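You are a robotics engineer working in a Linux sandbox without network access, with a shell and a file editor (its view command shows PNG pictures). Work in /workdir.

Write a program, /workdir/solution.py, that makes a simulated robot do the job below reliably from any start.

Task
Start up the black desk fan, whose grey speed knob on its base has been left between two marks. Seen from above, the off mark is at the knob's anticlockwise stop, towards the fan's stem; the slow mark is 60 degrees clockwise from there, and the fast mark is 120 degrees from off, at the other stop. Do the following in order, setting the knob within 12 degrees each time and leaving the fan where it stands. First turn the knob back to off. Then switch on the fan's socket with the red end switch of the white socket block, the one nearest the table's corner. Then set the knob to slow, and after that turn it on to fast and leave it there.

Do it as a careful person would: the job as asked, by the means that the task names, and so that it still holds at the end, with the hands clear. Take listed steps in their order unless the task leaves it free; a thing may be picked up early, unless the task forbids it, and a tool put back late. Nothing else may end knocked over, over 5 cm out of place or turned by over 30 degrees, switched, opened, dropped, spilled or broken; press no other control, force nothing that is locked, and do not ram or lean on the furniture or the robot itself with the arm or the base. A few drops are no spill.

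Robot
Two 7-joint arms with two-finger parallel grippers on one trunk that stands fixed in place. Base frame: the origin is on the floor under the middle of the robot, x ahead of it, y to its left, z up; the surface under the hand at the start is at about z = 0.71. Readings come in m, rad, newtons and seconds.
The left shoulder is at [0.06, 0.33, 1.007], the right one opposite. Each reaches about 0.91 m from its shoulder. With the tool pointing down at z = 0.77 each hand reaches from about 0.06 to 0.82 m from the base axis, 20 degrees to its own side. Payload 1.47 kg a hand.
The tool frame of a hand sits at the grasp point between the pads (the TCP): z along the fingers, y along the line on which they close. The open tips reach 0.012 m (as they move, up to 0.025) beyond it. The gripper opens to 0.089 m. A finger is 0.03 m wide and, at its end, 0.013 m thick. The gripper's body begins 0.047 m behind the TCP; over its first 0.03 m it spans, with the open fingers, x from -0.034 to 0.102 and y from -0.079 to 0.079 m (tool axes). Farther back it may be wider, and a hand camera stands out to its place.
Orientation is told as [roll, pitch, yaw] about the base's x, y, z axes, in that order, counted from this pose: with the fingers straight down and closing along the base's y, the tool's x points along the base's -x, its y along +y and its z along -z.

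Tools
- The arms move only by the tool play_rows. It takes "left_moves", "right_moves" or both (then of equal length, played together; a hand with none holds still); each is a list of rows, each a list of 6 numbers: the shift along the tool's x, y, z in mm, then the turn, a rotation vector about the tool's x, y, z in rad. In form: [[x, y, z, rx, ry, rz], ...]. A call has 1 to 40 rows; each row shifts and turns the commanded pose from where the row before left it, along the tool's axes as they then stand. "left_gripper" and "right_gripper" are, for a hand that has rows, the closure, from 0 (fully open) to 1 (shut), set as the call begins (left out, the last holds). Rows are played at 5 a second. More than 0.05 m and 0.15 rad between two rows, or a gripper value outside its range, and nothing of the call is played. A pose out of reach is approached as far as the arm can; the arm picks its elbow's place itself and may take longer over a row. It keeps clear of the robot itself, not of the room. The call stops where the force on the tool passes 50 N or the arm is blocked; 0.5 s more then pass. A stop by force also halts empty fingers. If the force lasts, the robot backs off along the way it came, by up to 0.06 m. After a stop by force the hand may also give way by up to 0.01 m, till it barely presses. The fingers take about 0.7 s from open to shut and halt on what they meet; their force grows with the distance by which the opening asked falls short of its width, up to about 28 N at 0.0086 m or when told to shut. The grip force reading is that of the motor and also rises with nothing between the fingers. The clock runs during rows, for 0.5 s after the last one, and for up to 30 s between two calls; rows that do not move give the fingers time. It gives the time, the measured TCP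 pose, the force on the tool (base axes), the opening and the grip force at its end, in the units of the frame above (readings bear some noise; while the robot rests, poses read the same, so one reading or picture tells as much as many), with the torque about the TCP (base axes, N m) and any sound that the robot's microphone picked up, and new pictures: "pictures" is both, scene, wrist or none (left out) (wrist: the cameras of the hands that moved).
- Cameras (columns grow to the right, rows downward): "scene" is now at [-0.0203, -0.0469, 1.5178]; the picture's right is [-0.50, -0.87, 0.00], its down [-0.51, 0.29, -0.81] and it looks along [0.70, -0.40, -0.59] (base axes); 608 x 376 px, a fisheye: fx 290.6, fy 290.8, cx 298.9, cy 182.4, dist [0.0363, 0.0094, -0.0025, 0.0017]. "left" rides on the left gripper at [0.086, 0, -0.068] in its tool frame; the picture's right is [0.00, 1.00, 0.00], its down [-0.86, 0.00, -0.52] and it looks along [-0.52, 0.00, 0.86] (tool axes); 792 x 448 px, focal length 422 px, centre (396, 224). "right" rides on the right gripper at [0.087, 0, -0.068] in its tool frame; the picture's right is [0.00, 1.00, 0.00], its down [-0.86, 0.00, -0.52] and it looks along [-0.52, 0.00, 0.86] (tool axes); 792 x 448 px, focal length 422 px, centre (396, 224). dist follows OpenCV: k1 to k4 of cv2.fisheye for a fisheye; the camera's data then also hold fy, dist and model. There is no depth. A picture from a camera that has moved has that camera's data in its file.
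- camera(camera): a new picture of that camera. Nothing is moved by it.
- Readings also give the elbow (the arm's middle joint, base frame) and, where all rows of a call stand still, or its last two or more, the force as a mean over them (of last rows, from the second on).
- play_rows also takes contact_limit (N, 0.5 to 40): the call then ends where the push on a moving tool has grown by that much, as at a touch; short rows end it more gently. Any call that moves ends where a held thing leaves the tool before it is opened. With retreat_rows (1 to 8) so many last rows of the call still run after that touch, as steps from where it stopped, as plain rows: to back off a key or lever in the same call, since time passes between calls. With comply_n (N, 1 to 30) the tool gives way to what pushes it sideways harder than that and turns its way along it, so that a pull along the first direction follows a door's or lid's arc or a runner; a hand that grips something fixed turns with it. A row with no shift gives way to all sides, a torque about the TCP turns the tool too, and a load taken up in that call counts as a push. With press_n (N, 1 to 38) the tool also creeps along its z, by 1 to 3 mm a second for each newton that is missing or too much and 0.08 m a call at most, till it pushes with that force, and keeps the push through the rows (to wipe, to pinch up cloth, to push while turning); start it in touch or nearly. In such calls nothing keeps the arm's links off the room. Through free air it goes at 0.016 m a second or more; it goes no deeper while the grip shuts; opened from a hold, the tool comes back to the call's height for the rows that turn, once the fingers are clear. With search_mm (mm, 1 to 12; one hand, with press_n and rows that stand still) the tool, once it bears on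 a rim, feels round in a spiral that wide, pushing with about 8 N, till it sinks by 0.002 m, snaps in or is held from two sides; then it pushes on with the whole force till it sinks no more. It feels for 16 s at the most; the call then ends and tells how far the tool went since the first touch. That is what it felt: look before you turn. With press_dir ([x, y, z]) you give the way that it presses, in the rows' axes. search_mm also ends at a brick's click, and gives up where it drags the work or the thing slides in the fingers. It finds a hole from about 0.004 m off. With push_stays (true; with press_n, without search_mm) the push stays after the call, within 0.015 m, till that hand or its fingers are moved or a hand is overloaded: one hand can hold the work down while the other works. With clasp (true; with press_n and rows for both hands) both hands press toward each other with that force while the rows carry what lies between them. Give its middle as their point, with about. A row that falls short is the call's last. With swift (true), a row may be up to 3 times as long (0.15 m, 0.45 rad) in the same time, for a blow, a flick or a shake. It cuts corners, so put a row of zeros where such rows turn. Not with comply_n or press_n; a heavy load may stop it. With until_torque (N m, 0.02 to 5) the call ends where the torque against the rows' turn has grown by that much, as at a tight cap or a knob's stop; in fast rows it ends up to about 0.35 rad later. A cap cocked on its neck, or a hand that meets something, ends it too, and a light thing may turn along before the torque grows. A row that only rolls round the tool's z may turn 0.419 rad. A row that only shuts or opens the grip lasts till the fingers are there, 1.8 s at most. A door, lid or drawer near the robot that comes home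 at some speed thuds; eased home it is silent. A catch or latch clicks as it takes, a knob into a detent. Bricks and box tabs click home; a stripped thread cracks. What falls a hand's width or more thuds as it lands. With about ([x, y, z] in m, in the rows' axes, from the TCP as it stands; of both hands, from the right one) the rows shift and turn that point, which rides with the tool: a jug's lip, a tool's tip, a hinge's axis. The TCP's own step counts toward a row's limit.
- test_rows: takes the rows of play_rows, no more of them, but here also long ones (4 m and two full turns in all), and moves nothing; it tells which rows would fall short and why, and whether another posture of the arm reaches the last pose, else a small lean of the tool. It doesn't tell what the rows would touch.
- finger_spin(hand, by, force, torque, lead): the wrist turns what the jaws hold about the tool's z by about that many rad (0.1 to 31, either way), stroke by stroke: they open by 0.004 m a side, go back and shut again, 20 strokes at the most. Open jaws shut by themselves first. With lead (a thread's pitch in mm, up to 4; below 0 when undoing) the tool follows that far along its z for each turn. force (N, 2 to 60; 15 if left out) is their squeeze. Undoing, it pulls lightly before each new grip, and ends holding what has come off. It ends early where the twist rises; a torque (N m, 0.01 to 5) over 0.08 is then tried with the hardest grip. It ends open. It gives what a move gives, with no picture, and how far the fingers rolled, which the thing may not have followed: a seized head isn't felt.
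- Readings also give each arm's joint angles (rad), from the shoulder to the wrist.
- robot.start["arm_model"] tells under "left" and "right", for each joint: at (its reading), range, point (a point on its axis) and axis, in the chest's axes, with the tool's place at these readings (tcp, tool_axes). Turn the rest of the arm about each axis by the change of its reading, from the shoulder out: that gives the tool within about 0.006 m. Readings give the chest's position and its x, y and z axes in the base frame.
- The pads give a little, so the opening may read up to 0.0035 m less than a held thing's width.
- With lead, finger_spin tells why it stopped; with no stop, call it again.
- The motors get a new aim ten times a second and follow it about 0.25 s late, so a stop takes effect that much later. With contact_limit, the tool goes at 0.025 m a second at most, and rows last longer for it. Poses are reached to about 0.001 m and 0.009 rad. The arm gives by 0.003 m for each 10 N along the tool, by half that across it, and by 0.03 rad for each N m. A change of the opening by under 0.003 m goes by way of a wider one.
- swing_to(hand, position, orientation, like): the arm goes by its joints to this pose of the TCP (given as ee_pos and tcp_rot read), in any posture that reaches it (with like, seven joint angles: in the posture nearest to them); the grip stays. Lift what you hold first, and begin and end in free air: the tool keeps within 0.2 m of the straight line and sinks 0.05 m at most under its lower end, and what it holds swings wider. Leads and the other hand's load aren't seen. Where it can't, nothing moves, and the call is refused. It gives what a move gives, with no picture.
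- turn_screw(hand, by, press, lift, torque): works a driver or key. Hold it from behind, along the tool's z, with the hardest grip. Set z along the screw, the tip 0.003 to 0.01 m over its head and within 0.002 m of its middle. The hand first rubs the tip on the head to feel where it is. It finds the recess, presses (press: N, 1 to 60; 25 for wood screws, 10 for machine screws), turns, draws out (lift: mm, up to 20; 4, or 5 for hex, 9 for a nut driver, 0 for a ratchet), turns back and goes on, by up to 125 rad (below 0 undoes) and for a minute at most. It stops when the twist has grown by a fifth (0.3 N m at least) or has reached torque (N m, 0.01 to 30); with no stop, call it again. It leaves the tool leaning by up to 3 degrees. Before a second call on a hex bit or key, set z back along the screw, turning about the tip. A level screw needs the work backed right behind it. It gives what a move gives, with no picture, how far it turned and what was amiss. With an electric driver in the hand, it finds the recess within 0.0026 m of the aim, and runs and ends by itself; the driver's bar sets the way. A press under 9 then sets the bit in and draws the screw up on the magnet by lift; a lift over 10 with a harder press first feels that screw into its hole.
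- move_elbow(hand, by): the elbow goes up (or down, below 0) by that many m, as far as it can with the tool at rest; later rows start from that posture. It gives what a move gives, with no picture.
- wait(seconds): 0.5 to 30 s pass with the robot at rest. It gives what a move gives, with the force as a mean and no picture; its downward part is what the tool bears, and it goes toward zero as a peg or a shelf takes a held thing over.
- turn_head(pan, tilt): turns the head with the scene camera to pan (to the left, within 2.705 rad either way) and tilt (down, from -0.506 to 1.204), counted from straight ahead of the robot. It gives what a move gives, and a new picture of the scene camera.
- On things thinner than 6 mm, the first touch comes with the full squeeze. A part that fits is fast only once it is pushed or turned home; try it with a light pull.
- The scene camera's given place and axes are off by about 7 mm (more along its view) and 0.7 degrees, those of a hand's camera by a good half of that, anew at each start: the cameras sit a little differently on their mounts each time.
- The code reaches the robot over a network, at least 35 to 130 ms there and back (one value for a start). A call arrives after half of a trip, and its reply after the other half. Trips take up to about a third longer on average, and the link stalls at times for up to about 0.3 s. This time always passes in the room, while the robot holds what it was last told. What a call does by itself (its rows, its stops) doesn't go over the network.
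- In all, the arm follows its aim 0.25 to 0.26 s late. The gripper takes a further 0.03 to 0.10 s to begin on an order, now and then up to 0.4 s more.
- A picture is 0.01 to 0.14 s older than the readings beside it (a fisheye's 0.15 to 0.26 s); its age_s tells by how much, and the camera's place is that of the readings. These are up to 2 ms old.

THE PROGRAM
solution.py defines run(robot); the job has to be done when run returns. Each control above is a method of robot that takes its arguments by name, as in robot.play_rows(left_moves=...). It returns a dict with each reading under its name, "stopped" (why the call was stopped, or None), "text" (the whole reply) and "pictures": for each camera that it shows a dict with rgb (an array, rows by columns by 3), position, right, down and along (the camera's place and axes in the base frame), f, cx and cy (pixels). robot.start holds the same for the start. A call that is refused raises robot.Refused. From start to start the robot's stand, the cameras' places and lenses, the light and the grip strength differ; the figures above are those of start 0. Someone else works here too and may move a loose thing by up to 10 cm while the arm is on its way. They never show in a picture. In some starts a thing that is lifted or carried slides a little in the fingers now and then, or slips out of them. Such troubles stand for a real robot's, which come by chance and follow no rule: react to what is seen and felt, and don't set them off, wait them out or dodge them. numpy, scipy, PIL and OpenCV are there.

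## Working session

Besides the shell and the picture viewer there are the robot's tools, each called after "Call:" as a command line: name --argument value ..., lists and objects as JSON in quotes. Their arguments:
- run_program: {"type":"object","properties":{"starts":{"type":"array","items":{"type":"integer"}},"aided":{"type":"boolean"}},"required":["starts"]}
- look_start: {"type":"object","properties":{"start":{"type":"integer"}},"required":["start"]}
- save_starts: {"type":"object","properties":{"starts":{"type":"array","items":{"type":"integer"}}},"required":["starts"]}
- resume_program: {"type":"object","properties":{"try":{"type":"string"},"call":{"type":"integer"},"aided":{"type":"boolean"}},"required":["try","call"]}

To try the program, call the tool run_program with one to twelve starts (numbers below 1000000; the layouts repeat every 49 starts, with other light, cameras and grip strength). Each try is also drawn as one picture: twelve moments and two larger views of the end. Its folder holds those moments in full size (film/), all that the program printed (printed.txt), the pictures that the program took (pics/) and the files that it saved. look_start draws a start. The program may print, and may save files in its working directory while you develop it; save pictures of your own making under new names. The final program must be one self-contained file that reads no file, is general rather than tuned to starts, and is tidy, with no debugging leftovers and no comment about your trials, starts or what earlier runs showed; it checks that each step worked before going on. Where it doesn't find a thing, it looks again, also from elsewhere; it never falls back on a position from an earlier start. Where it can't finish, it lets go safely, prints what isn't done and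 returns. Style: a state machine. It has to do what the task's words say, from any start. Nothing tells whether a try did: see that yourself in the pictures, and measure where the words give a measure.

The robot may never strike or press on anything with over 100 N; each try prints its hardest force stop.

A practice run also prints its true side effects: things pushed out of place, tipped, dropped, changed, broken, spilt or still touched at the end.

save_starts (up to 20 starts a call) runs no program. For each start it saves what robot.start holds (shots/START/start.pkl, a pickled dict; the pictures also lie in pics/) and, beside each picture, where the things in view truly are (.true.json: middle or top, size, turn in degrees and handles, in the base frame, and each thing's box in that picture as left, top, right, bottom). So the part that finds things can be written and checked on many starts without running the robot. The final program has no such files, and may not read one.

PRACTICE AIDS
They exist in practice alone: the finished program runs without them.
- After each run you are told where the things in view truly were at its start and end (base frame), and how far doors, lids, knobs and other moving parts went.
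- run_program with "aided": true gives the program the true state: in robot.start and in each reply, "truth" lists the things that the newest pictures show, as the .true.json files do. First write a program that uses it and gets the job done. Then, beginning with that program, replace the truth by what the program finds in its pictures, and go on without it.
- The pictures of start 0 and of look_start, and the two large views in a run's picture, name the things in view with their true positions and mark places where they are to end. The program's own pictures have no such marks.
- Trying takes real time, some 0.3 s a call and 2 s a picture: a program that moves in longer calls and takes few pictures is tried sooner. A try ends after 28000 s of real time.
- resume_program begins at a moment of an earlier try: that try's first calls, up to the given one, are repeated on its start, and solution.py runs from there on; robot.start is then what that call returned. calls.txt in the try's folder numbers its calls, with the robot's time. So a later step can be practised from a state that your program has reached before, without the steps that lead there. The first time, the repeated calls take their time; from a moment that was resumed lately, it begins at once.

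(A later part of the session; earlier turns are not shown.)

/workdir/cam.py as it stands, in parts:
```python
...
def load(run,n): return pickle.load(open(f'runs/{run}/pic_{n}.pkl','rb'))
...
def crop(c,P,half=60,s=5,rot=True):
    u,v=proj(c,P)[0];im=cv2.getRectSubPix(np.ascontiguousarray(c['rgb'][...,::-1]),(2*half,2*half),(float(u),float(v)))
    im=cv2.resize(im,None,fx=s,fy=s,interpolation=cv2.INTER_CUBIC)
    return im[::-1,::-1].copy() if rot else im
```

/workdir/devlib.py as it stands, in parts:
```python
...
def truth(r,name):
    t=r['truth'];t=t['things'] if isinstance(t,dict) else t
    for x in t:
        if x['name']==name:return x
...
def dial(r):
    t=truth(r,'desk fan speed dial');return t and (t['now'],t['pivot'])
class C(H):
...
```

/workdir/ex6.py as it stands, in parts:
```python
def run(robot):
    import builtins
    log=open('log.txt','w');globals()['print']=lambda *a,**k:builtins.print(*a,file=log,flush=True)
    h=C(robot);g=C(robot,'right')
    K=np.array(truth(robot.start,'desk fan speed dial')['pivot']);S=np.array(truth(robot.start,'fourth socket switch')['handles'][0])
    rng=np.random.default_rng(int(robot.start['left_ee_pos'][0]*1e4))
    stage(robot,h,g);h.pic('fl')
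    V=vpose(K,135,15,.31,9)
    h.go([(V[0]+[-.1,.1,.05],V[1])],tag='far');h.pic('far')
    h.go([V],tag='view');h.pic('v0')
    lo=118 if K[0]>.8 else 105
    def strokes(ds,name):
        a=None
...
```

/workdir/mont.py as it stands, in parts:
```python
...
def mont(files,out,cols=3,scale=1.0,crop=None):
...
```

```bash
cd /workdir && cat cam.py kin.py clear.py showp.py mont.py; ls runs; ls runs/010_start0; cat runs/010_start0/log.txt
```

```text
import numpy as np,pickle,cv2
def load(run,n): return pickle.load(open(f'runs/{run}/pic_{n}.pkl','rb'))
def proj(c,P):
    P=np.atleast_2d(P)-c['position'];x=P@c['right'];y=P@c['down'];z=P@c['along']
    if c.get('model')=='fisheye':
        r=np.hypot(x,y);th=np.arctan2(r,z);k=c['dist'];d=th*(1+k[0]*th**2+k[1]*th**4+k[2]*th**6+k[3]*th**8)
        return np.c_[c['cx']+c['f']*d*x/r,c['cy']+c['fy']*d*y/r]
    return np.c_[c['cx']+c['f']*x/z,c['cy']+c['f']*y/z]
def ray(c,u,v):
    d=c['along']+(u-c['cx'])/c['f']*c['right']+(v-c['cy'])/c['f']*c['down'];return d/np.linalg.norm(d)
def hit(c,u,v,ax,val):
    d=ray(c,u,v);return c['position']+d*(val-c['position'][ax])/d[ax]
def crop(c,P,half=60,s=5,rot=True):
    u,v=proj(c,P)[0];im=cv2.getRectSubPix(np.ascontiguousarray(c['rgb'][...,::-1]),(2*half,2*half),(float(u),float(v)))
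    im=cv2.resize(im,None,fx=s,fy=s,interpolation=cv2.INTER_CUBIC)
    return im[::-1,::-1].copy() if rot else im
import numpy as np,pickle
from scipy.spatial.transform import Rotation as Rot
from scipy.optimize import least_squares
R0=np.diag([-1.,1,-1])
def rpy2R(r): return Rot.from_euler('xyz',r).as_matrix()@R0
def R2rpy(R): return Rot.from_matrix(R@R0).as_euler('xyz')
class Arm:
    def __init__(s,start,side):
        m=start['arm_model'][side]
        s.at=np.array(m['at']);s.pt=np.array(m['point'])+start['chest position'];s.ax=np.array(m['axis']);s.ax/=np.linalg.norm(s.ax,axis=1)[:,None]
        s.tcp=np.array(m['tcp'])+start['chest position'];s.R=np.array(m['tool_axes']).T;s.rng=np.array(m['range'])
    def fk(s,q,all=False):
        R=np.eye(3);t=np.zeros(3);P=[]
        for i in range(7):
            P.append(R@s.pt[i]+t)
            Ri=Rot.from_rotvec(s.ax[i]*(q[i]-s.at[i])).as_matrix()
            t=R@(s.pt[i]-Ri@s.pt[i])+t;R=R@Ri
        if all: return R@s.tcp+t,R@s.R,np.array(P)
        return R@s.tcp+t,R@s.R
    def ik(s,p,R,q0=None,w=1e-3):
        q0=s.at if q0 is None else np.array(q0)
        def f(q):
            a,b=s.fk(q)
            return np.r_[a-p,0.2*Rot.from_matrix(b@R.T).as_rotvec(),w*(q-q0)]
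        r=least_squares(f,np.clip(q0,s.rng[:,0]+.03,s.rng[:,1]-.03),bounds=(s.rng[:,0]+.02,s.rng[:,1]-.02))
        return r.x,np.linalg.norm(r.fun[:6])
def tilted(az,tilt,flip=False):
    # az: direction from TCP to wrist; camera underneath unless flip
    a=np.radians(az);t=np.radians(tilt)
    h=np.array([np.cos(a),np.sin(a),0]);up=np.array([0,0,1.])
    z=-(h*np.sin(t)+up*np.cos(t));x=h*np.cos(t)-up*np.sin(t)
    if flip:x=-x
    return np.c_[x,np.cross(z,x),z]
if __name__=='__main__':
    st=pickle.load(open('shots/0/start.pkl','rb'))
    A=Arm(st,'left')
    for k in ([.83,.006,.76],[.78,-.044,.76],[.73,.006,.76]):
      for tilt in (25,35,45,55,70):
        print(k,tilt,[(az,int(1000*A.ik(np.array(k),tilted(az,tilt))[1])) for az in range(75,230,15)])
from kin import *
def box(x0,x1,y0,y1,z0,z1,s=.005):
    g=np.meshgrid(*[np.linspace(a,b,max(2,int((b-a)/s)+1)) for a,b in ((x0,x1),(y0,y1),(z0,z1))]);return np.c_[g[0].ravel(),g[1].ravel(),g[2].ravel()]
def parts(gap=.045):
    g=gap/2
    fing=np.r_[box(-.015,.015,g,g+.013,-.02,.024),box(-.015,.015,-g-.013,-g,-.02,.024),box(-.018,.018,-g-.035,g+.035,-.085,-.02)]
    body=box(-.035,.035,-.052,.052,-.15,-.047)
    w=box(-.05,.05,-.05,.05,-.3,-.15);w=w[np.hypot(w[:,0],w[:,1])<.05]
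    cam=box(.06,.102,-.025,.025,-.1,-.05)
    return dict(fing=fing,body=body,wrist=w,cam=cam)
prof=np.array([[0,.016],[.06,.015],[.095,.010],[.117,0],[.125,-.01],[.134,-.026],[.134,-.032],[.12,-.055],[.09,-.075],[0,-.085]])
import cv2
def cage(P,cyl=False):
    q=np.c_[np.hypot(P[:,0],P[:,2]-.975),P[:,1]]
    pr=np.array([[0,.016],[.134,.016],[.134,-.085],[0,-.085]]) if cyl else prof
    d=np.full(len(q),9.);ins=np.ones(len(q),bool)
    for a,b in zip(pr[:-1],pr[1:]):
        t=np.clip((q-a)@(b-a)/((b-a)@(b-a)),0,1);d=np.minimum(d,np.linalg.norm(q-a-t[:,None]*(b-a),axis=1))
        e=b-a;ins&=(e[0]*(q[:,1]-a[1])-e[1]*(q[:,0]-a[0]))<0
    return np.where(ins,-d,d).min()
def pose(az,tilt,flip):
    R=tilted(az,tilt,flip)
    c=np.array([-.015 if flip else .015,0,.024])
    corner=np.array([0,0,.7485])
    return corner-R@c,R
if __name__=='__main__':
  P=parts()
  for flip in (0,1):
    for tilt in ((25,30,35,40,45,50,55) if not flip else (50,60,70,80,88)):
        s=''
        for az in range(105,200,15):
            p,R=pose(az,tilt,flip);A=np.concatenate([v@R.T+p for v in P.values()])
            s+=' %d:%4d/%4d'%(az,1000*cage(A),1000*cage(A,1))
        print(flip,tilt,'floor %3d'%(1000*(A[:,2].min()-.71)),s)
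import sys
from cam import *;from mont import mont
mont([load(sys.argv[1],n)['pic']['rgb'][...,::-1] for n in sys.argv[4:]],'v/a.png',int(sys.argv[2]),float(sys.argv[3]))
import sys,cv2,numpy as np
def mont(files,out,cols=3,scale=1.0,crop=None):
    ims=[]
    for f in files:
        im=cv2.imread(f) if isinstance(f,str) else f
        if crop: im=im[crop[1]:crop[3],crop[0]:crop[2]]
        im=cv2.resize(im,None,fx=scale,fy=scale,interpolation=cv2.INTER_CUBIC if scale>1 else cv2.INTER_AREA)
        ims.append(im)
    h=max(i.shape[0] for i in ims);w=max(i.shape[1] for i in ims)
    rows=(len(ims)+cols-1)//cols
    M=np.zeros((rows*h,cols*w,3),np.uint8)
    for k,i in enumerate(ims): M[k//cols*h:k//cols*h+i.shape[0],k%cols*w:k%cols*w+i.shape[1]]=i
    cv2.imwrite(out,M)
if __name__=='__main__':
    mont(sys.argv[4:],sys.argv[1],int(sys.argv[2]),float(sys.argv[3]))
002_start1
005_start4
006_start4
007_start2
007_start3
008_start1
008_start11
008_start13
008_start18
008_start2
008_start23
008_start3
008_start5
008_start6
008_start8
009_start3
010_start0
010_start1
010_start16
010_start2
010_start27
010_start8
calls.txt
film
film.png
log.txt
pic_far.pkl
pic_fl.pkl
pic_fr.pkl
pic_p1.pkl
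pic_p2.pkl
pic_p3.pkl
pic_p4.pkl
pic_s.pkl
pic_s0a.pkl
pic_s0b.pkl
pic_s1a.pkl
pic_s1b.pkl
pic_v0.pkl
pic_v1.pkl
pic_v2.pkl
pic_v3.pkl
pic_v4.pkl
pics
printed.txt
solution.py
aside    t 1.8 err [0.5 1.5 0.4] [-0.1  0.   0. ] F [0.5, 0.2, 0.7] M [0.0, -0.04, 0.0] gap 0.0889 0.0 q [ 0.9  -0.69 -0.73  2.22 -0.44  1.48 -2.8 ]   (30.0, [0.78, 0.055, 0.746])
aside r  t 4.0 err [-0.6  0.5 -1.9] [0.1 0.  0. ] F [0.1, -0.1, 1.2] M [-0.03, 0.0, 0.0] gap 0.0888 0.2 q [ 0.59 -0.62 -0.44  2.3  -0.25  1.42 -2.88]  {"right joints allow a turn about the tool's z of": [6.283, -1.396]} (30.0, [0.78, 0.055, 0.746])
spin     t 8.9 err [0.7 0.3 0.3] [-0.2 -0.   0.3] F [0.5, -0.5, -0.3] M [0.02, 0.0, -0.02] gap 0.0889 0.1 q [-0.25 -0.47  0.13  2.25  0.06  1.36  2.21]   (30.0, [0.78, 0.055, 0.746])
far      t 11.3 err [0.7 1.3 0.7] [ 0.1  0.1 -0.1] F [-0.3, -1.1, -0.1] M [0.05, 0.02, 0.02] gap 0.0889 0.0 q [-0.16  0.05  0.24  2.12  0.22  0.79  2.29]   (30.0, [0.78, 0.055, 0.746])
view     t 13.2 err [0.5 1.6 0.7] [ 0.2 -0.  -0. ] F [0.0, -0.4, 0.7] M [-0.03, 0.02, 0.01] gap 0.0889 0.0 q [0.02 0.48 0.24 1.7  0.04 0.75 2.56]   (30.0, [0.78, 0.055, 0.746])
pre      t 16.3 err [-1.1  0.8 -0.6] [ 0.3  0.2 -0.2] F [-0.8, -0.1, 0.5] M [-0.01, -0.04, 0.0] gap 0.0475 0.1 q [-0.28  1.12  0.68  1.26  0.44  0.66  1.48]   (30.0, [0.78, 0.055, 0.746])
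in       t 19.1 err [-0.2  1.1  0.1] [ 0.3  0.2 -0.1] F [-0.5, 0.5, 0.2] M [-0.03, -0.01, -0.03] gap 0.0475 0.0 q [-0.17  1.23  0.66  1.12  0.43  0.65  1.51]   (30.0, [0.78, 0.055, 0.746])
grip     t 20.9 err [-0.1  1.2  0.4] [ 0.2  0.2 -0.1] F [0.0, -0.2, -0.1] M [-0.05, 0.02, -0.01] gap 0.0309 8.9 q [-0.17  1.23  0.66  1.12  0.43  0.64  1.51]   (30.0, [0.78, 0.055, 0.746])
turn 15  t 22.7 err [ 0.   0.2 -0.1] [-0.3 -0.2  0.2] F [1.0, -0.2, -0.9] M [-0.02, 0.03, 0.0] gap 0.0309 9.1 q [-0.2   1.14  0.7   1.38  0.57  0.26  1.55]   (14.8, [0.78, 0.055, 0.746])
open     t 23.7 err [ 0.   0.2 -0.2] [-0.4 -0.2  0.1] F [0.0, -0.3, -0.2] M [0.04, 0.01, -0.02] gap 0.0482 0.0 q [-0.2   1.14  0.7   1.38  0.57  0.26  1.55]   (14.9, [0.78, 0.055, 0.746])
back     t 25.5 err [-0.3  0.1  0.2] [ 0.4 -0.2 -0.3] F [-0.1, 0.1, 0.1] M [-0.01, -0.03, 0.01] gap 0.0482 0.1 q [-0.16  1.23  0.65  1.12  0.44  0.64  1.5 ]   (14.9, [0.78, 0.055, 0.746])
grip     t 27.3 err [-0.2 -0.   0.3] [ 0.4 -0.2 -0.3] F [0.6, 1.2, -0.8] M [0.05, 0.06, -0.03] gap 0.0309 7.7 q [-0.16  1.23  0.65  1.12  0.44  0.64  1.5 ]   (14.9, [0.78, 0.055, 0.746])
turn 14  t 29.1 err [0.2 0.  0.3] [-0.3  0.2  0.5] F [0.3, 0.2, -0.7] M [-0.05, 0.02, -0.03] gap 0.0309 7.9 q [-0.18  1.14  0.68  1.36  0.57  0.29  1.55]  {'heard': 'click'} (0.7, [0.78, 0.055, 0.746])
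open     t 30.1 err [0.2 0.  0.3] [-0.3  0.2  0.4] F [-0.1, 0.5, 0.1] M [0.02, 0.0, 0.01] gap 0.0476 0.0 q [-0.18  1.14  0.68  1.36  0.57  0.29  1.55]   (0.7, [0.78, 0.055, 0.746])
out      t 31.9 err [ 0.7 -1.  -0.4] [ 0.2  0.  -0.2] F [0.9, 0.0, -0.6] M [0.01, -0.03, 0.01] gap 0.0476 0.0 q [-0.53  0.8   0.81  1.75  0.68  0.37  1.45]   (0.7, [0.78, 0.055, 0.746])
view     t 33.9 err [ 0.2 -0.5  1.3] [ 0.1  0.1 -0.2] F [0.9, 0.4, 0.3] M [0.01, -0.01, -0.03] gap 0.0885 0.0 q [0.1  0.48 0.15 1.7  0.1  0.76 2.52]   (0.7, [0.78, 0.055, 0.746])
over     t 37.6 err [-0.5 -0.8  0.3] [-0.1  0.   0. ] F [-0.5, 0.2, -0.2] M [-0.01, 0.03, 0.02] gap 0.0888 0.1 q [ 0.9   0.12 -0.01  2.07  0.    0.95 -2.25]  {"right joints allow a turn about the tool's z of": [5.236, -0.698]} (0.7, [0.78, 0.055, 0.746])
side     t 39.1 err [ 0.2 -1.2  1.3] [-0.  -0.1 -0.1] F [-0.4, 0.3, -0.8] M [0.03, -0.02, 0.01] gap 0.0888 0.1 q [ 0.97  0.1   0.06  2.33 -0.01  0.71 -2.1 ]  {"right joints allow a turn about the tool's z of": [5.236, -0.873]} (0.7, [0.78, 0.055, 0.746])
above    t 40.8 err [ 1.4 -2.2  0.5] [0.  0.1 0. ] F [-0.7, -0.5, -1.0] M [-0.04, 0.02, 0.04] gap 0.0 22.7 q [ 0.92  0.24  0.04  2.28 -0.02  0.62 -2.16]  {"right joints allow a turn about the tool's z of": [5.934, -1.047]} (0.7, [0.78, 0.055, 0.746])
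press    t 46.0 err [ 0.  -1.   7.9] [0.  0.1 0. ] F [-0.5, -1.3, 0.4] M [0.02, -0.03, 0.02] gap 0.0 22.7 q [ 0.97  0.29 -0.    2.28  0.    0.56 -2.17] stopped in row 23 (right hand): the force on the tool changed by as much as was asked; the commanded pose now lies on the row's line, as far along as the tool got {"right joints allow a turn about the tool's z of": [5.934, -1.571], 'heard': 'click'} (0.7, [0.78, 0.055, 0.746])
10.0 [-0.015  -0.001   0.0209]
up       t 47.0 err [ 0.8 -0.1 -1.5] [0.  0.1 0. ] F [0.3, 0.1, -0.9] M [0.01, -0.02, 0.02] gap 0.0 22.3 q [ 0.96  0.18  0.01  2.26  0.    0.7  -2.17]  {"right joints allow a turn about the tool's z of": [5.934, -0.873]} (0.7, [0.78, 0.055, 0.746])
open     t 48.4 err [ 1.1  0.4 -1.1] [0. 0. 0.] F [0.1, -0.1, -0.1] M [0.01, 0.01, 0.0] gap 0.0888 0.2 q [ 0.96  0.18  0.    2.26  0.    0.7  -2.17]  {"right joints allow a turn about the tool's z of": [5.934, -0.873]} (0.7, [0.78, 0.055, 0.746])
over     t 49.8 err [ 0.4 -0.6 -1.2] [ 0.1  0.1 -0.1] F [0.2, 0.0, -0.2] M [0.0, 0.0, 0.02] gap 0.0888 0.0 q [ 0.9   0.12 -0.01  2.08  0.    0.94 -2.25]  {"right joints allow a turn about the tool's z of": [5.236, -0.698]} (0.7, [0.78, 0.055, 0.746])
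side     t 51.3 err [1.  0.3 1.4] [ 0.   0.  -0.1] F [-0.3, 0.2, 1.1] M [-0.01, 0.02, 0.0] gap 0.0888 0.1 q [ 0.97  0.11  0.06  2.32 -0.01  0.72 -2.1 ]  {"right joints allow a turn about the tool's z of": [5.236, -0.873]} (0.7, [0.78, 0.055, 0.746])
aside r  t 55.2 err [-2.2 -1.8  1.7] [ 0.1 -0.  -0.1] F [-0.2, 0.0, 0.0] M [0.02, 0.01, 0.0] gap 0.0888 0.1 q [ 0.63 -0.64 -0.47  2.3  -0.27  1.44 -2.86]  {"right joints allow a turn about the tool's z of": [6.283, -1.396]} (0.7, [0.78, 0.055, 0.746])
pre      t 57.8 err [-0.7  0.2  1.4] [ 0.1  0.  -0.1] F [0.4, -0.4, 0.9] M [-0.04, -0.01, 0.0] gap 0.0485 0.0 q [-0.28  0.99  0.68  1.51  0.7   0.35  1.44]   (0.7, [0.78, 0.055, 0.746])
in       t 60.5 err [-0.3  0.2  0.5] [ 0.1  0.1 -0. ] F [-0.2, 0.3, 0.2] M [0.0, 0.0, -0.04] gap 0.0485 0.1 q [-0.15  1.12  0.63  1.34  0.66  0.34  1.48]   (0.7, [0.78, 0.055, 0.746])
grip     t 62.4 err [ 0.  -0.7  0.7] [ 0.1 -0.   0.1] F [1.8, 0.8, 0.9] M [0.02, -0.04, 0.05] gap 0.0308 9.4 q [-0.15  1.12  0.63  1.33  0.66  0.34  1.48]   (0.4, [0.78, 0.055, 0.746])
turn -13 t 64.2 err [0.2 0.2 0.1] [ 0.  -0.  -0.2] F [-0.3, 0.2, 0.6] M [0.01, -0.01, 0.01] gap 0.0308 8.6 q [-0.13  1.21  0.58  1.11  0.54  0.66  1.46]   (13.5, [0.78, 0.055, 0.746])
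open     t 65.2 err [ 0.1  0.2 -0.1] [ 0.  -0.  -0.2] F [0.0, 0.6, 1.2] M [0.02, 0.0, 0.01] gap 0.0476 0.1 q [-0.13  1.21  0.58  1.11  0.54  0.66  1.46]   (13.5, [0.78, 0.055, 0.746])
back     t 67.0 err [-0.2 -0.1  0.4] [-0.2  0.4 -0.2] F [0.7, -0.2, 0.1] M [0.01, 0.0, 0.03] gap 0.0476 0.1 q [-0.15  1.12  0.63  1.33  0.67  0.35  1.48]   (13.5, [0.78, 0.055, 0.746])
grip     t 68.8 err [0.1 0.2 0.4] [-0.1  0.3 -0.2] F [-0.1, 0.0, -0.2] M [0.02, 0.02, 0.01] gap 0.0311 8.6 q [-0.15  1.12  0.63  1.33  0.67  0.35  1.48]   (13.1, [0.78, 0.055, 0.746])
turn -13 t 70.6 err [-0.1  0.2  0. ] [ 0.  -0.   0.2] F [0.7, -0.7, 0.5] M [0.02, -0.01, -0.01] gap 0.0311 8.8 q [-0.13  1.21  0.58  1.1   0.55  0.67  1.46]   (25.9, [0.78, 0.055, 0.746])
open     t 71.6 err [-0.2  0.2 -0.3] [ 0.  -0.   0.2] F [-0.3, 1.2, 0.4] M [0.02, 0.03, 0.01] gap 0.0481 0.1 q [-0.13  1.21  0.58  1.11  0.55  0.67  1.46]   (25.9, [0.78, 0.055, 0.746])
out      t 73.4 err [ 0.6 -0.1  0.4] [ 0.   0.1 -0.2] F [-0.8, -0.7, -0.2] M [0.0, 0.0, 0.01] gap 0.0481 0.0 q [-0.39  0.91  0.6   1.4   0.6   0.79  1.39]   (25.9, [0.78, 0.055, 0.746])
view     t 75.5 err [-0.9 -0.4  0.1] [ 0.  -0.2 -0. ] F [-0.4, -0.4, 0.3] M [0.02, -0.03, -0.02] gap 0.089 0.1 q [0.15 0.46 0.1  1.71 0.14 0.74 2.5 ]   (25.9, [0.78, 0.055, 0.746])
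pre      t 78.3 err [0.3 0.2 0.9] [ 0.3 -0.2  0. ] F [0.5, 0.8, -0.8] M [-0.02, 0.06, -0.02] gap 0.0476 0.1 q [-0.28  0.97  0.73  1.59  0.79  0.17  1.43]   (25.9, [0.78, 0.055, 0.746])
in       t 81.0 err [-0.8 -2.   0.5] [ 0.2 -0.1 -0.1] F [-0.4, 0.9, 0.1] M [0.01, 0.0, 0.02] gap 0.0476 0.0 q [-0.14  1.1   0.66  1.4   0.75  0.17  1.48]   (25.9, [0.78, 0.055, 0.746])
grip     t 83.0 err [ 0.3 -0.4  1.1] [ 0.3 -0.1  0. ] F [-0.5, 1.7, 1.3] M [0.05, -0.04, 0.02] gap 0.0311 8.3 q [-0.14  1.1   0.66  1.4   0.75  0.17  1.48]   (24.7, [0.78, 0.055, 0.746])
turn -20 t 85.2 err [-0.2  0.2 -0.3] [-0.3  0.1  0.2] F [-0.3, 0.6, 0.4] M [0.02, -0.04, -0.01] gap 0.0311 7.7 q [-0.12  1.2   0.57  1.12  0.56  0.65  1.44]   (44.3, [0.78, 0.055, 0.746])
open     t 86.2 err [-0.6 -0.7 -0.4] [-0.2  0.   0.2] F [-0.4, 0.3, 0.1] M [-0.04, 0.01, -0.02] gap 0.0476 0.1 q [-0.12  1.2   0.57  1.12  0.56  0.65  1.44]   (44.4, [0.78, 0.055, 0.746])
back     t 88.5 err [0.8 0.4 0.8] [ 0.2 -0.1 -0.3] F [-0.4, 1.0, 0.6] M [0.0, -0.02, 0.0] gap 0.0476 0.1 q [-0.14  1.1   0.65  1.4   0.76  0.19  1.47]   (44.4, [0.78, 0.055, 0.746])
grip     t 90.3 err [ 0.2 -0.1  0.7] [ 0.  -0.1 -0.3] F [-0.3, -2.2, -0.6] M [-0.01, 0.01, -0.01] gap 0.0319 10.3 q [-0.14  1.1   0.65  1.4   0.76  0.19  1.47]   (43.1, [0.78, 0.055, 0.746])
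turn -20 t 92.5 err [-0.1 -0.1 -0.2] [ 0.1 -0.1  0. ] F [3.5, 1.6, 0.1] M [0.03, 0.13, 0.07] gap 0.0319 9.5 q [-0.12  1.2   0.56  1.11  0.57  0.67  1.44]  {'heard': 'click'} (63.0, [0.78, 0.055, 0.746])
open     t 93.5 err [-1.2 -1.4  0. ] [ 0.1 -0.1  0. ] F [0.0, -0.1, -0.3] M [-0.03, 0.02, 0.02] gap 0.0481 0.1 q [-0.12  1.2   0.56  1.11  0.57  0.66  1.44]   (59.7, [0.78, 0.055, 0.746])
out      t 95.3 err [ 0.7 -0.1  1.7] [ 0.1 -0.   0.2] F [-0.1, 0.0, 0.5] M [0.03, -0.01, 0.0] gap 0.0481 0.0 q [-0.38  0.9   0.58  1.4   0.63  0.79  1.38]   (59.7, [0.78, 0.055, 0.746])
view     t 97.4 err [-0.1  0.7  0.9] [-0.1  0.2  0.1] F [0.3, 0.0, -0.1] M [-0.03, 0.04, 0.02] gap 0.0881 0.0 q [0.16 0.47 0.08 1.7  0.15 0.76 2.49]   (59.8, [0.78, 0.055, 0.746])
pre      t 100.3 err [-1.   2.1  1.6] [-0.2  0.1 -0. ] F [0.2, -0.9, -0.2] M [0.0, -0.01, 0.04] gap 0.0484 0.0 q [-0.26  0.96  0.67  1.55  0.8   0.29  1.4 ]   (59.8, [0.78, 0.055, 0.746])
in       t 103.0 err [-1.6  1.   1.5] [-0.2  0.1 -0. ] F [0.6, 0.1, 0.4] M [0.01, -0.06, 0.04] gap 0.0484 0.2 q [-0.14  1.09  0.62  1.37  0.76  0.28  1.44]   (59.8, [0.78, 0.055, 0.746])
grip     t 105.0 err [-1.1  1.5  1.8] [-0.1  0.1  0. ] F [1.9, 1.7, -0.4] M [0.06, -0.02, 0.05] gap 0.0308 9.0 q [-0.14  1.09  0.62  1.37  0.76  0.28  1.44]   (59.5, [0.78, 0.055, 0.746])
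turn -16 t 107.0 err [-0.  -0.   0.2] [ 0.1 -0.   0.1] F [2.1, 1.9, 0.1] M [0.02, 0.02, -0.02] gap 0.0308 8.6 q [-0.11  1.19  0.54  1.12  0.6   0.67  1.43]   (75.4, [0.78, 0.055, 0.746])
open     t 108.2 err [-0.  -0.   0.1] [ 0.1 -0.   0.2] F [0.5, -0.1, 0.3] M [0.03, 0.01, 0.0] gap 0.0477 0.1 q [-0.11  1.19  0.54  1.12  0.6   0.67  1.43]   (75.4, [0.78, 0.055, 0.746])
back     t 110.2 err [-0.1 -0.3  0.1] [-0.2  0.3 -0.1] F [-0.6, -0.4, -0.5] M [0.02, 0.03, 0.01] gap 0.0477 0.0 q [-0.12  1.1   0.61  1.36  0.77  0.29  1.45]   (75.4, [0.78, 0.055, 0.746])
grip     t 112.0 err [ 0.2 -0.4 -0.1] [-0.1  0.3 -0.1] F [0.2, -0.5, -0.2] M [0.06, -0.15, 0.02] gap 0.0315 10.1 q [-0.12  1.1   0.61  1.36  0.77  0.29  1.45]   (75.4, [0.78, 0.055, 0.746])
turn -16 t 114.0 err [-0.4  0.1 -0.1] [ 0.2 -0.   0. ] F [-0.1, -0.1, 0.1] M [-0.06, -0.01, -0.02] gap 0.0315 10.3 q [-0.1   1.2   0.53  1.1   0.6   0.68  1.44]   (91.3, [0.78, 0.055, 0.746])
open     t 115.1 err [-0.4  0.1 -0.2] [ 0.2 -0.   0. ] F [-0.2, 0.6, 0.6] M [0.02, 0.02, -0.02] gap 0.0485 0.0 q [-0.1   1.2   0.53  1.1   0.6   0.68  1.44]   (91.3, [0.78, 0.055, 0.746])
out      t 116.8 err [ 1.4 -0.4  1.4] [ 0.1 -0.  -0.1] F [-0.5, 0.0, 0.5] M [0.04, -0.02, -0.02] gap 0.0485 0.1 q [-0.35  0.89  0.55  1.39  0.65  0.81  1.37]   (91.3, [0.78, 0.055, 0.746])
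view     t 119.0 err [-1.2  0.8  0.3] [-0.3 -0.1 -0.1] F [-0.6, 0.0, -0.6] M [0.06, 0.02, 0.01] gap 0.0882 0.2 q [0.18 0.46 0.06 1.71 0.17 0.75 2.47]   (91.3, [0.78, 0.055, 0.746])
```

```bash
cd /workdir && for s in 0 1 2 8 16 27; do echo == $s; grep -E "^(grip|turn|open|in )" runs/010_start$s/log.txt | python3 -c "
import sys,re
o=''
for l in sys.stdin:
    m=re.search(r'\(([-\d.]+), \[',l);F=re.search(r'F \[(.*?)\]',l).group(1);g=re.search(r'gap ([\d.]+)',l).group(1)
    f=sum(float(x)**2 for x in F.split(','))**.5
    o+='%s:%s(%.1f%s%s) '%(l[:8].strip(),m.group(1) if m else '',f,' g'+g[3:] if l.startswith('grip') else '',' C' if 'click' in l else '')
print(o)"; done; cat runs/010_start0/calls.txt | head -5
```

```text
== 0
in:30.0(0.7) grip:30.0(0.2 g309) turn 15:14.8(1.4) open:14.9(0.4) grip:14.9(1.6 g309) turn 14:0.7(0.8 C) open:0.7(0.5) open:0.7(0.2) in:0.7(0.4) grip:0.4(2.2 g308) turn -13:13.5(0.7) open:13.5(1.3) grip:13.1(0.2 g311) turn -13:25.9(1.1) open:25.9(1.3) in:25.9(1.0) grip:24.7(2.2 g311) turn -20:44.3(0.8) open:44.4(0.5) grip:43.1(2.3 g319) turn -20:63.0(3.8 C) open:59.7(0.3) in:59.8(0.7) grip:59.5(2.6 g308) turn -16:75.4(2.8) open:75.4(0.6) grip:75.4(0.6 g315) turn -16:91.3(0.2) open:91.3(0.9) 
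== 1
in:30.0(0.9) grip:29.7(0.8 g311) turn 15:15.0(0.9) open:15.0(0.7) grip:13.7(1.1 g31) turn 14:0.0(2.3 C) open:0.3(1.1) open:0.3(0.5) in:0.3(0.4) grip:0.2(1.5 g306) turn -21:21.3(0.8) open:21.3(0.7) grip:21.3(0.7 g309) turn -21:42.3(1.2) open:42.2(1.1) in:42.2(1.1) grip:39.7(3.2 g315) turn -20:59.3(3.7 C) open:59.9(0.5) grip:59.4(0.3 g306) turn -20:79.4(2.7) open:79.3(1.0) in:79.3(1.3) grip:77.9(0.8 g317) turn -16:93.9(2.5) open:93.8(1.2) grip:92.3(0.8 g308) turn -16:107.9(1.0) open:107.9(1.3) 
== 2
in:30.0(0.8) grip:30.0(0.6 g312) turn 15:15.3(2.2) open:15.3(0.7) grip:14.8(1.4 g309) turn 14:0.5(0.4 C) open:0.6(0.6) open:0.6(1.0) in:0.6(0.9) grip:0.2(2.5 g307) turn -15:15.2(2.9) open:15.1(0.7) grip:14.4(1.2 g312) turn -15:29.3(2.6) open:29.3(1.1) in:29.3(1.0) grip:29.1(3.0 g311) turn -20:48.7(3.0) open:49.4(0.8) grip:49.1(0.6 g311) turn -20:68.9(0.4 C) open:68.8(1.2) in:59.4(1.0 C) grip:57.9(1.2 g311) turn -16:73.7(2.0) open:73.7(0.2) grip:73.5(1.2 g317) turn -16:89.7(0.4) open:89.7(1.4) 
== 8
in:30.0(0.7) grip:29.8(1.5 g308) turn 15:14.6(3.6) open:14.6(0.4) grip:14.6(0.9 g311) turn 14:0.3(1.3 C) open:0.3(0.8) open:0.3(1.0) in:0.3(1.1) grip:0.1(0.6 g31) turn -15:15.1(1.1) open:15.1(1.4) grip:14.9(0.5 g308) turn -15:29.5(0.2) open:29.5(1.2) in:29.5(0.6) grip:29.3(2.4 g317) turn -20:49.7(1.6) open:49.8(1.6) grip:49.7(0.8 g313) turn -20:69.4(4.1 C) open:69.3(0.7) in:68.9(1.1) grip:68.9(0.4 g312) turn -16:85.0(0.3) open:85.0(0.2) grip:84.9(1.4 g309) turn -16:100.7(0.9) open:100.6(0.7) 
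== 16
in:30.0(0.9) grip:29.9(1.2 g313) turn 15:15.5(3.0) open:15.3(1.3) grip:15.0(1.6 g308) turn 14:1.1(1.0 C) open:0.5(1.0) open:0.5(1.1) in:0.5(1.2) grip:0.4(3.3 g309) turn -17:17.7(0.9) open:17.7(0.3) grip:17.6(1.4 g307) turn -17:34.6(2.7) open:34.8(0.7) in:34.8(0.8) grip:34.2(1.8 g31) turn -20:53.8(3.6) open:60.6(0.5 C) grip:60.4(2.5 g308) turn -20:80.1(3.8) open:80.1(0.6) in:80.1(1.8) grip:78.6(2.6 g318) turn -16:94.6(3.0) open:94.6(0.9) grip:93.9(0.8 g306) turn -16:109.8(0.8) open:109.8(0.7) 
== 27
in:30.0(0.8) grip:29.4(1.6 g309) turn 15:14.4(1.0) open:14.5(0.7) grip:14.5(1.4 g311) turn 14:0.6(0.6 C) open:0.6(0.5) open:0.6(1.0) in:0.6(0.8) grip:0.5(1.1 g312) turn -20:20.6(1.6) open:20.5(1.8) grip:20.5(1.6 g311) turn -20:40.3(0.9) open:40.3(0.8) in:40.3(1.6) grip:39.4(2.4 g311) turn -20:58.8(3.6 C) open:60.2(0.8) grip:59.6(1.2 g318) turn -20:79.4(4.2) open:79.4(0.7) in:79.4(1.2) grip:79.2(3.0 g309) turn -16:95.5(1.3) open:95.4(0.8) grip:95.6(1.7 g311) turn -16:111.7(0.7) open:120.0(0.4 C) 
1 1.8 s play_rows
2 4.0 s play_rows
3 5.5 s turn_head
4 8.9 s play_rows
5 9.0 s camera
```

```bash
cd /workdir && python3 showp.py 010_start0 2 1.0 s far v0 p1 v3 p4
```

```text
(no output)
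```

View /workdir/v/a.png

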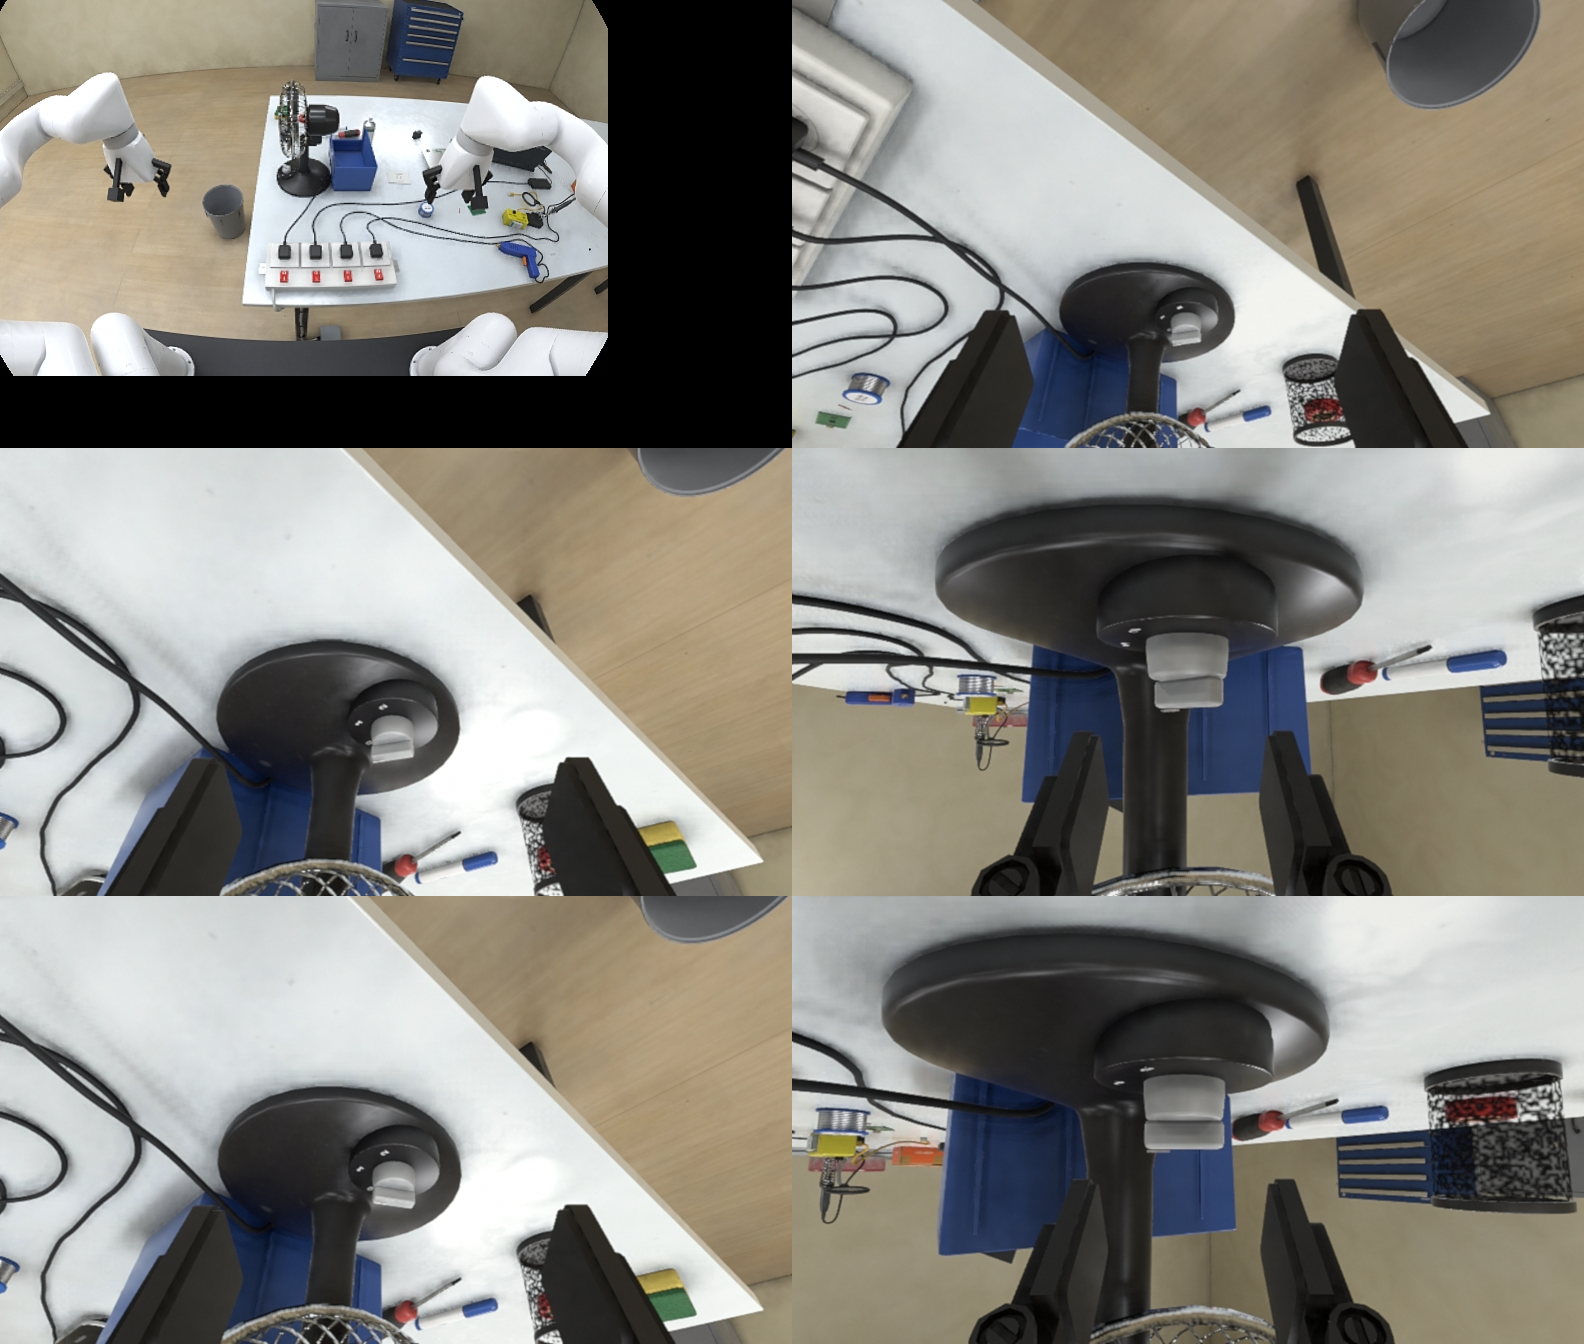

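```bash
cd /workdir && cat > z1.py <<'E'
from cam import *;from mont import mont
from devlib import truth
ims=[]
for s in (0,1,2,8,16,27):
    for n in ('v0','v1','v2','v3','v4'):
        d=load(f'010_start{s}',n);t=truth(d,'desk fan speed dial')
        im=crop(d['pic'],np.array(t['pivot'])+[0,0,.012],half=48,s=3)
        cv2.putText(im,'%s %s %.0f'%(s,n,t['now']),(3,15),0,.5,(0,255,255),1);ims.append(im)
mont(ims,'v/a.png',5,1.0)
E
python3 z1.py
```

```text
(no output)
```

View /workdir/v/a.png

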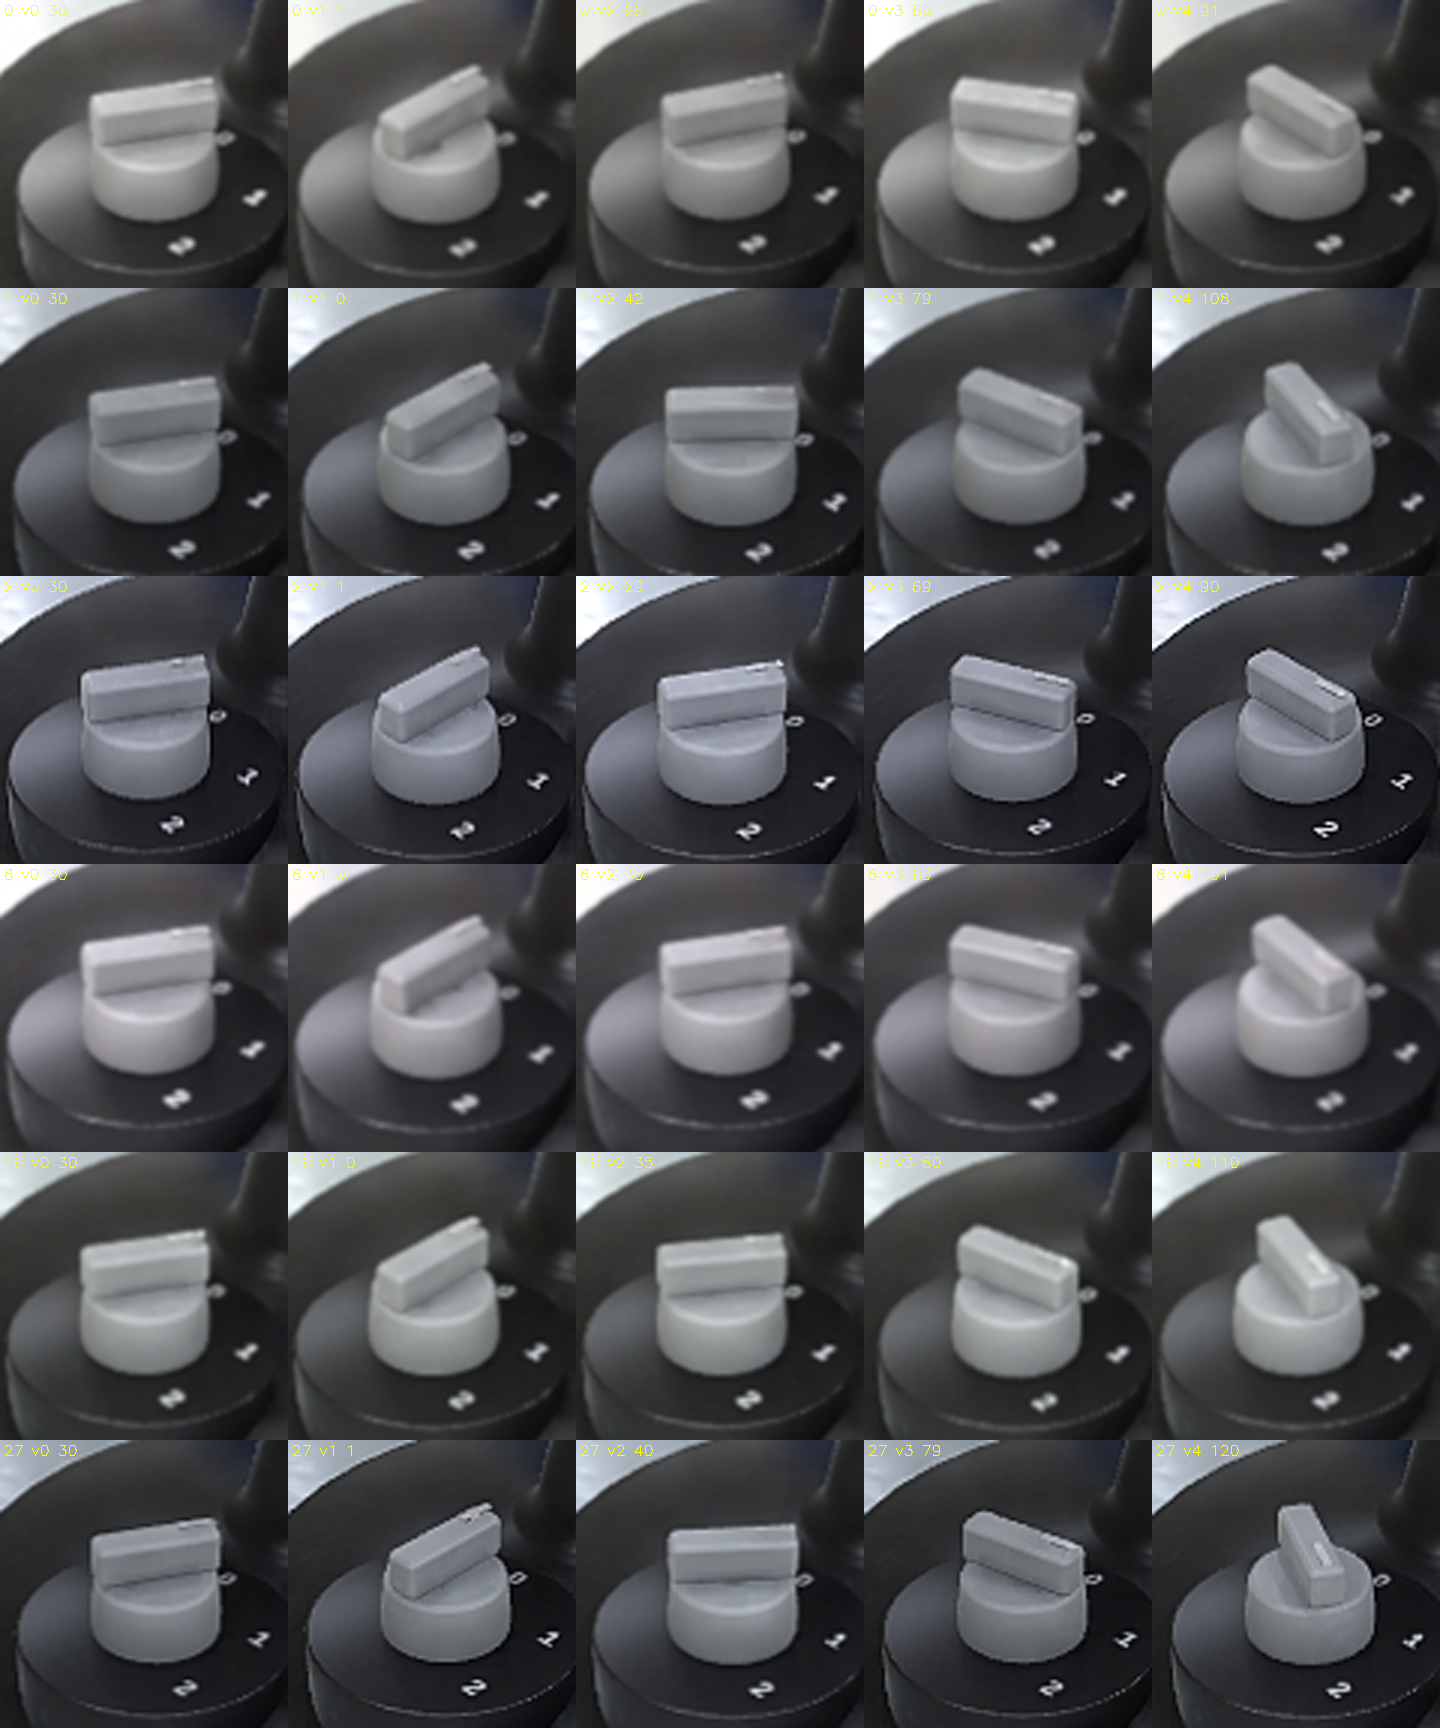

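```bash
cd /workdir && cat > z2.py <<'E'
from cam import *;from mont import mont
from devlib import truth
ims=[]
for s in (0,1,2,8,16,27):
    for n in ('s0a','s0b','s1a','s1b'):
        d=load(f'010_start{s}',n);t=truth(d,'fourth socket switch')
        im=crop(d['pic'],np.array(t['pivot'])+[0,0,.008],half=70,s=2)
        cv2.putText(im,'%s %s %.0f'%(s,n,t['now']),(3,15),0,.5,(255,0,0),1);ims.append(im)
    d=load(f'010_start{s}','s');t=truth(d,'desk fan speed dial')
    ims.append(crop(d['pic'],np.array(t['pivot'])+[0,-.05,.04],half=46,s=3,rot=False))
mont(ims,'v/b.png',5,1.0)
E
python3 z2.py; python3 showp.py 010_start1 2 1.0 s0a s1a fr fl
```

```text
(no output)
```

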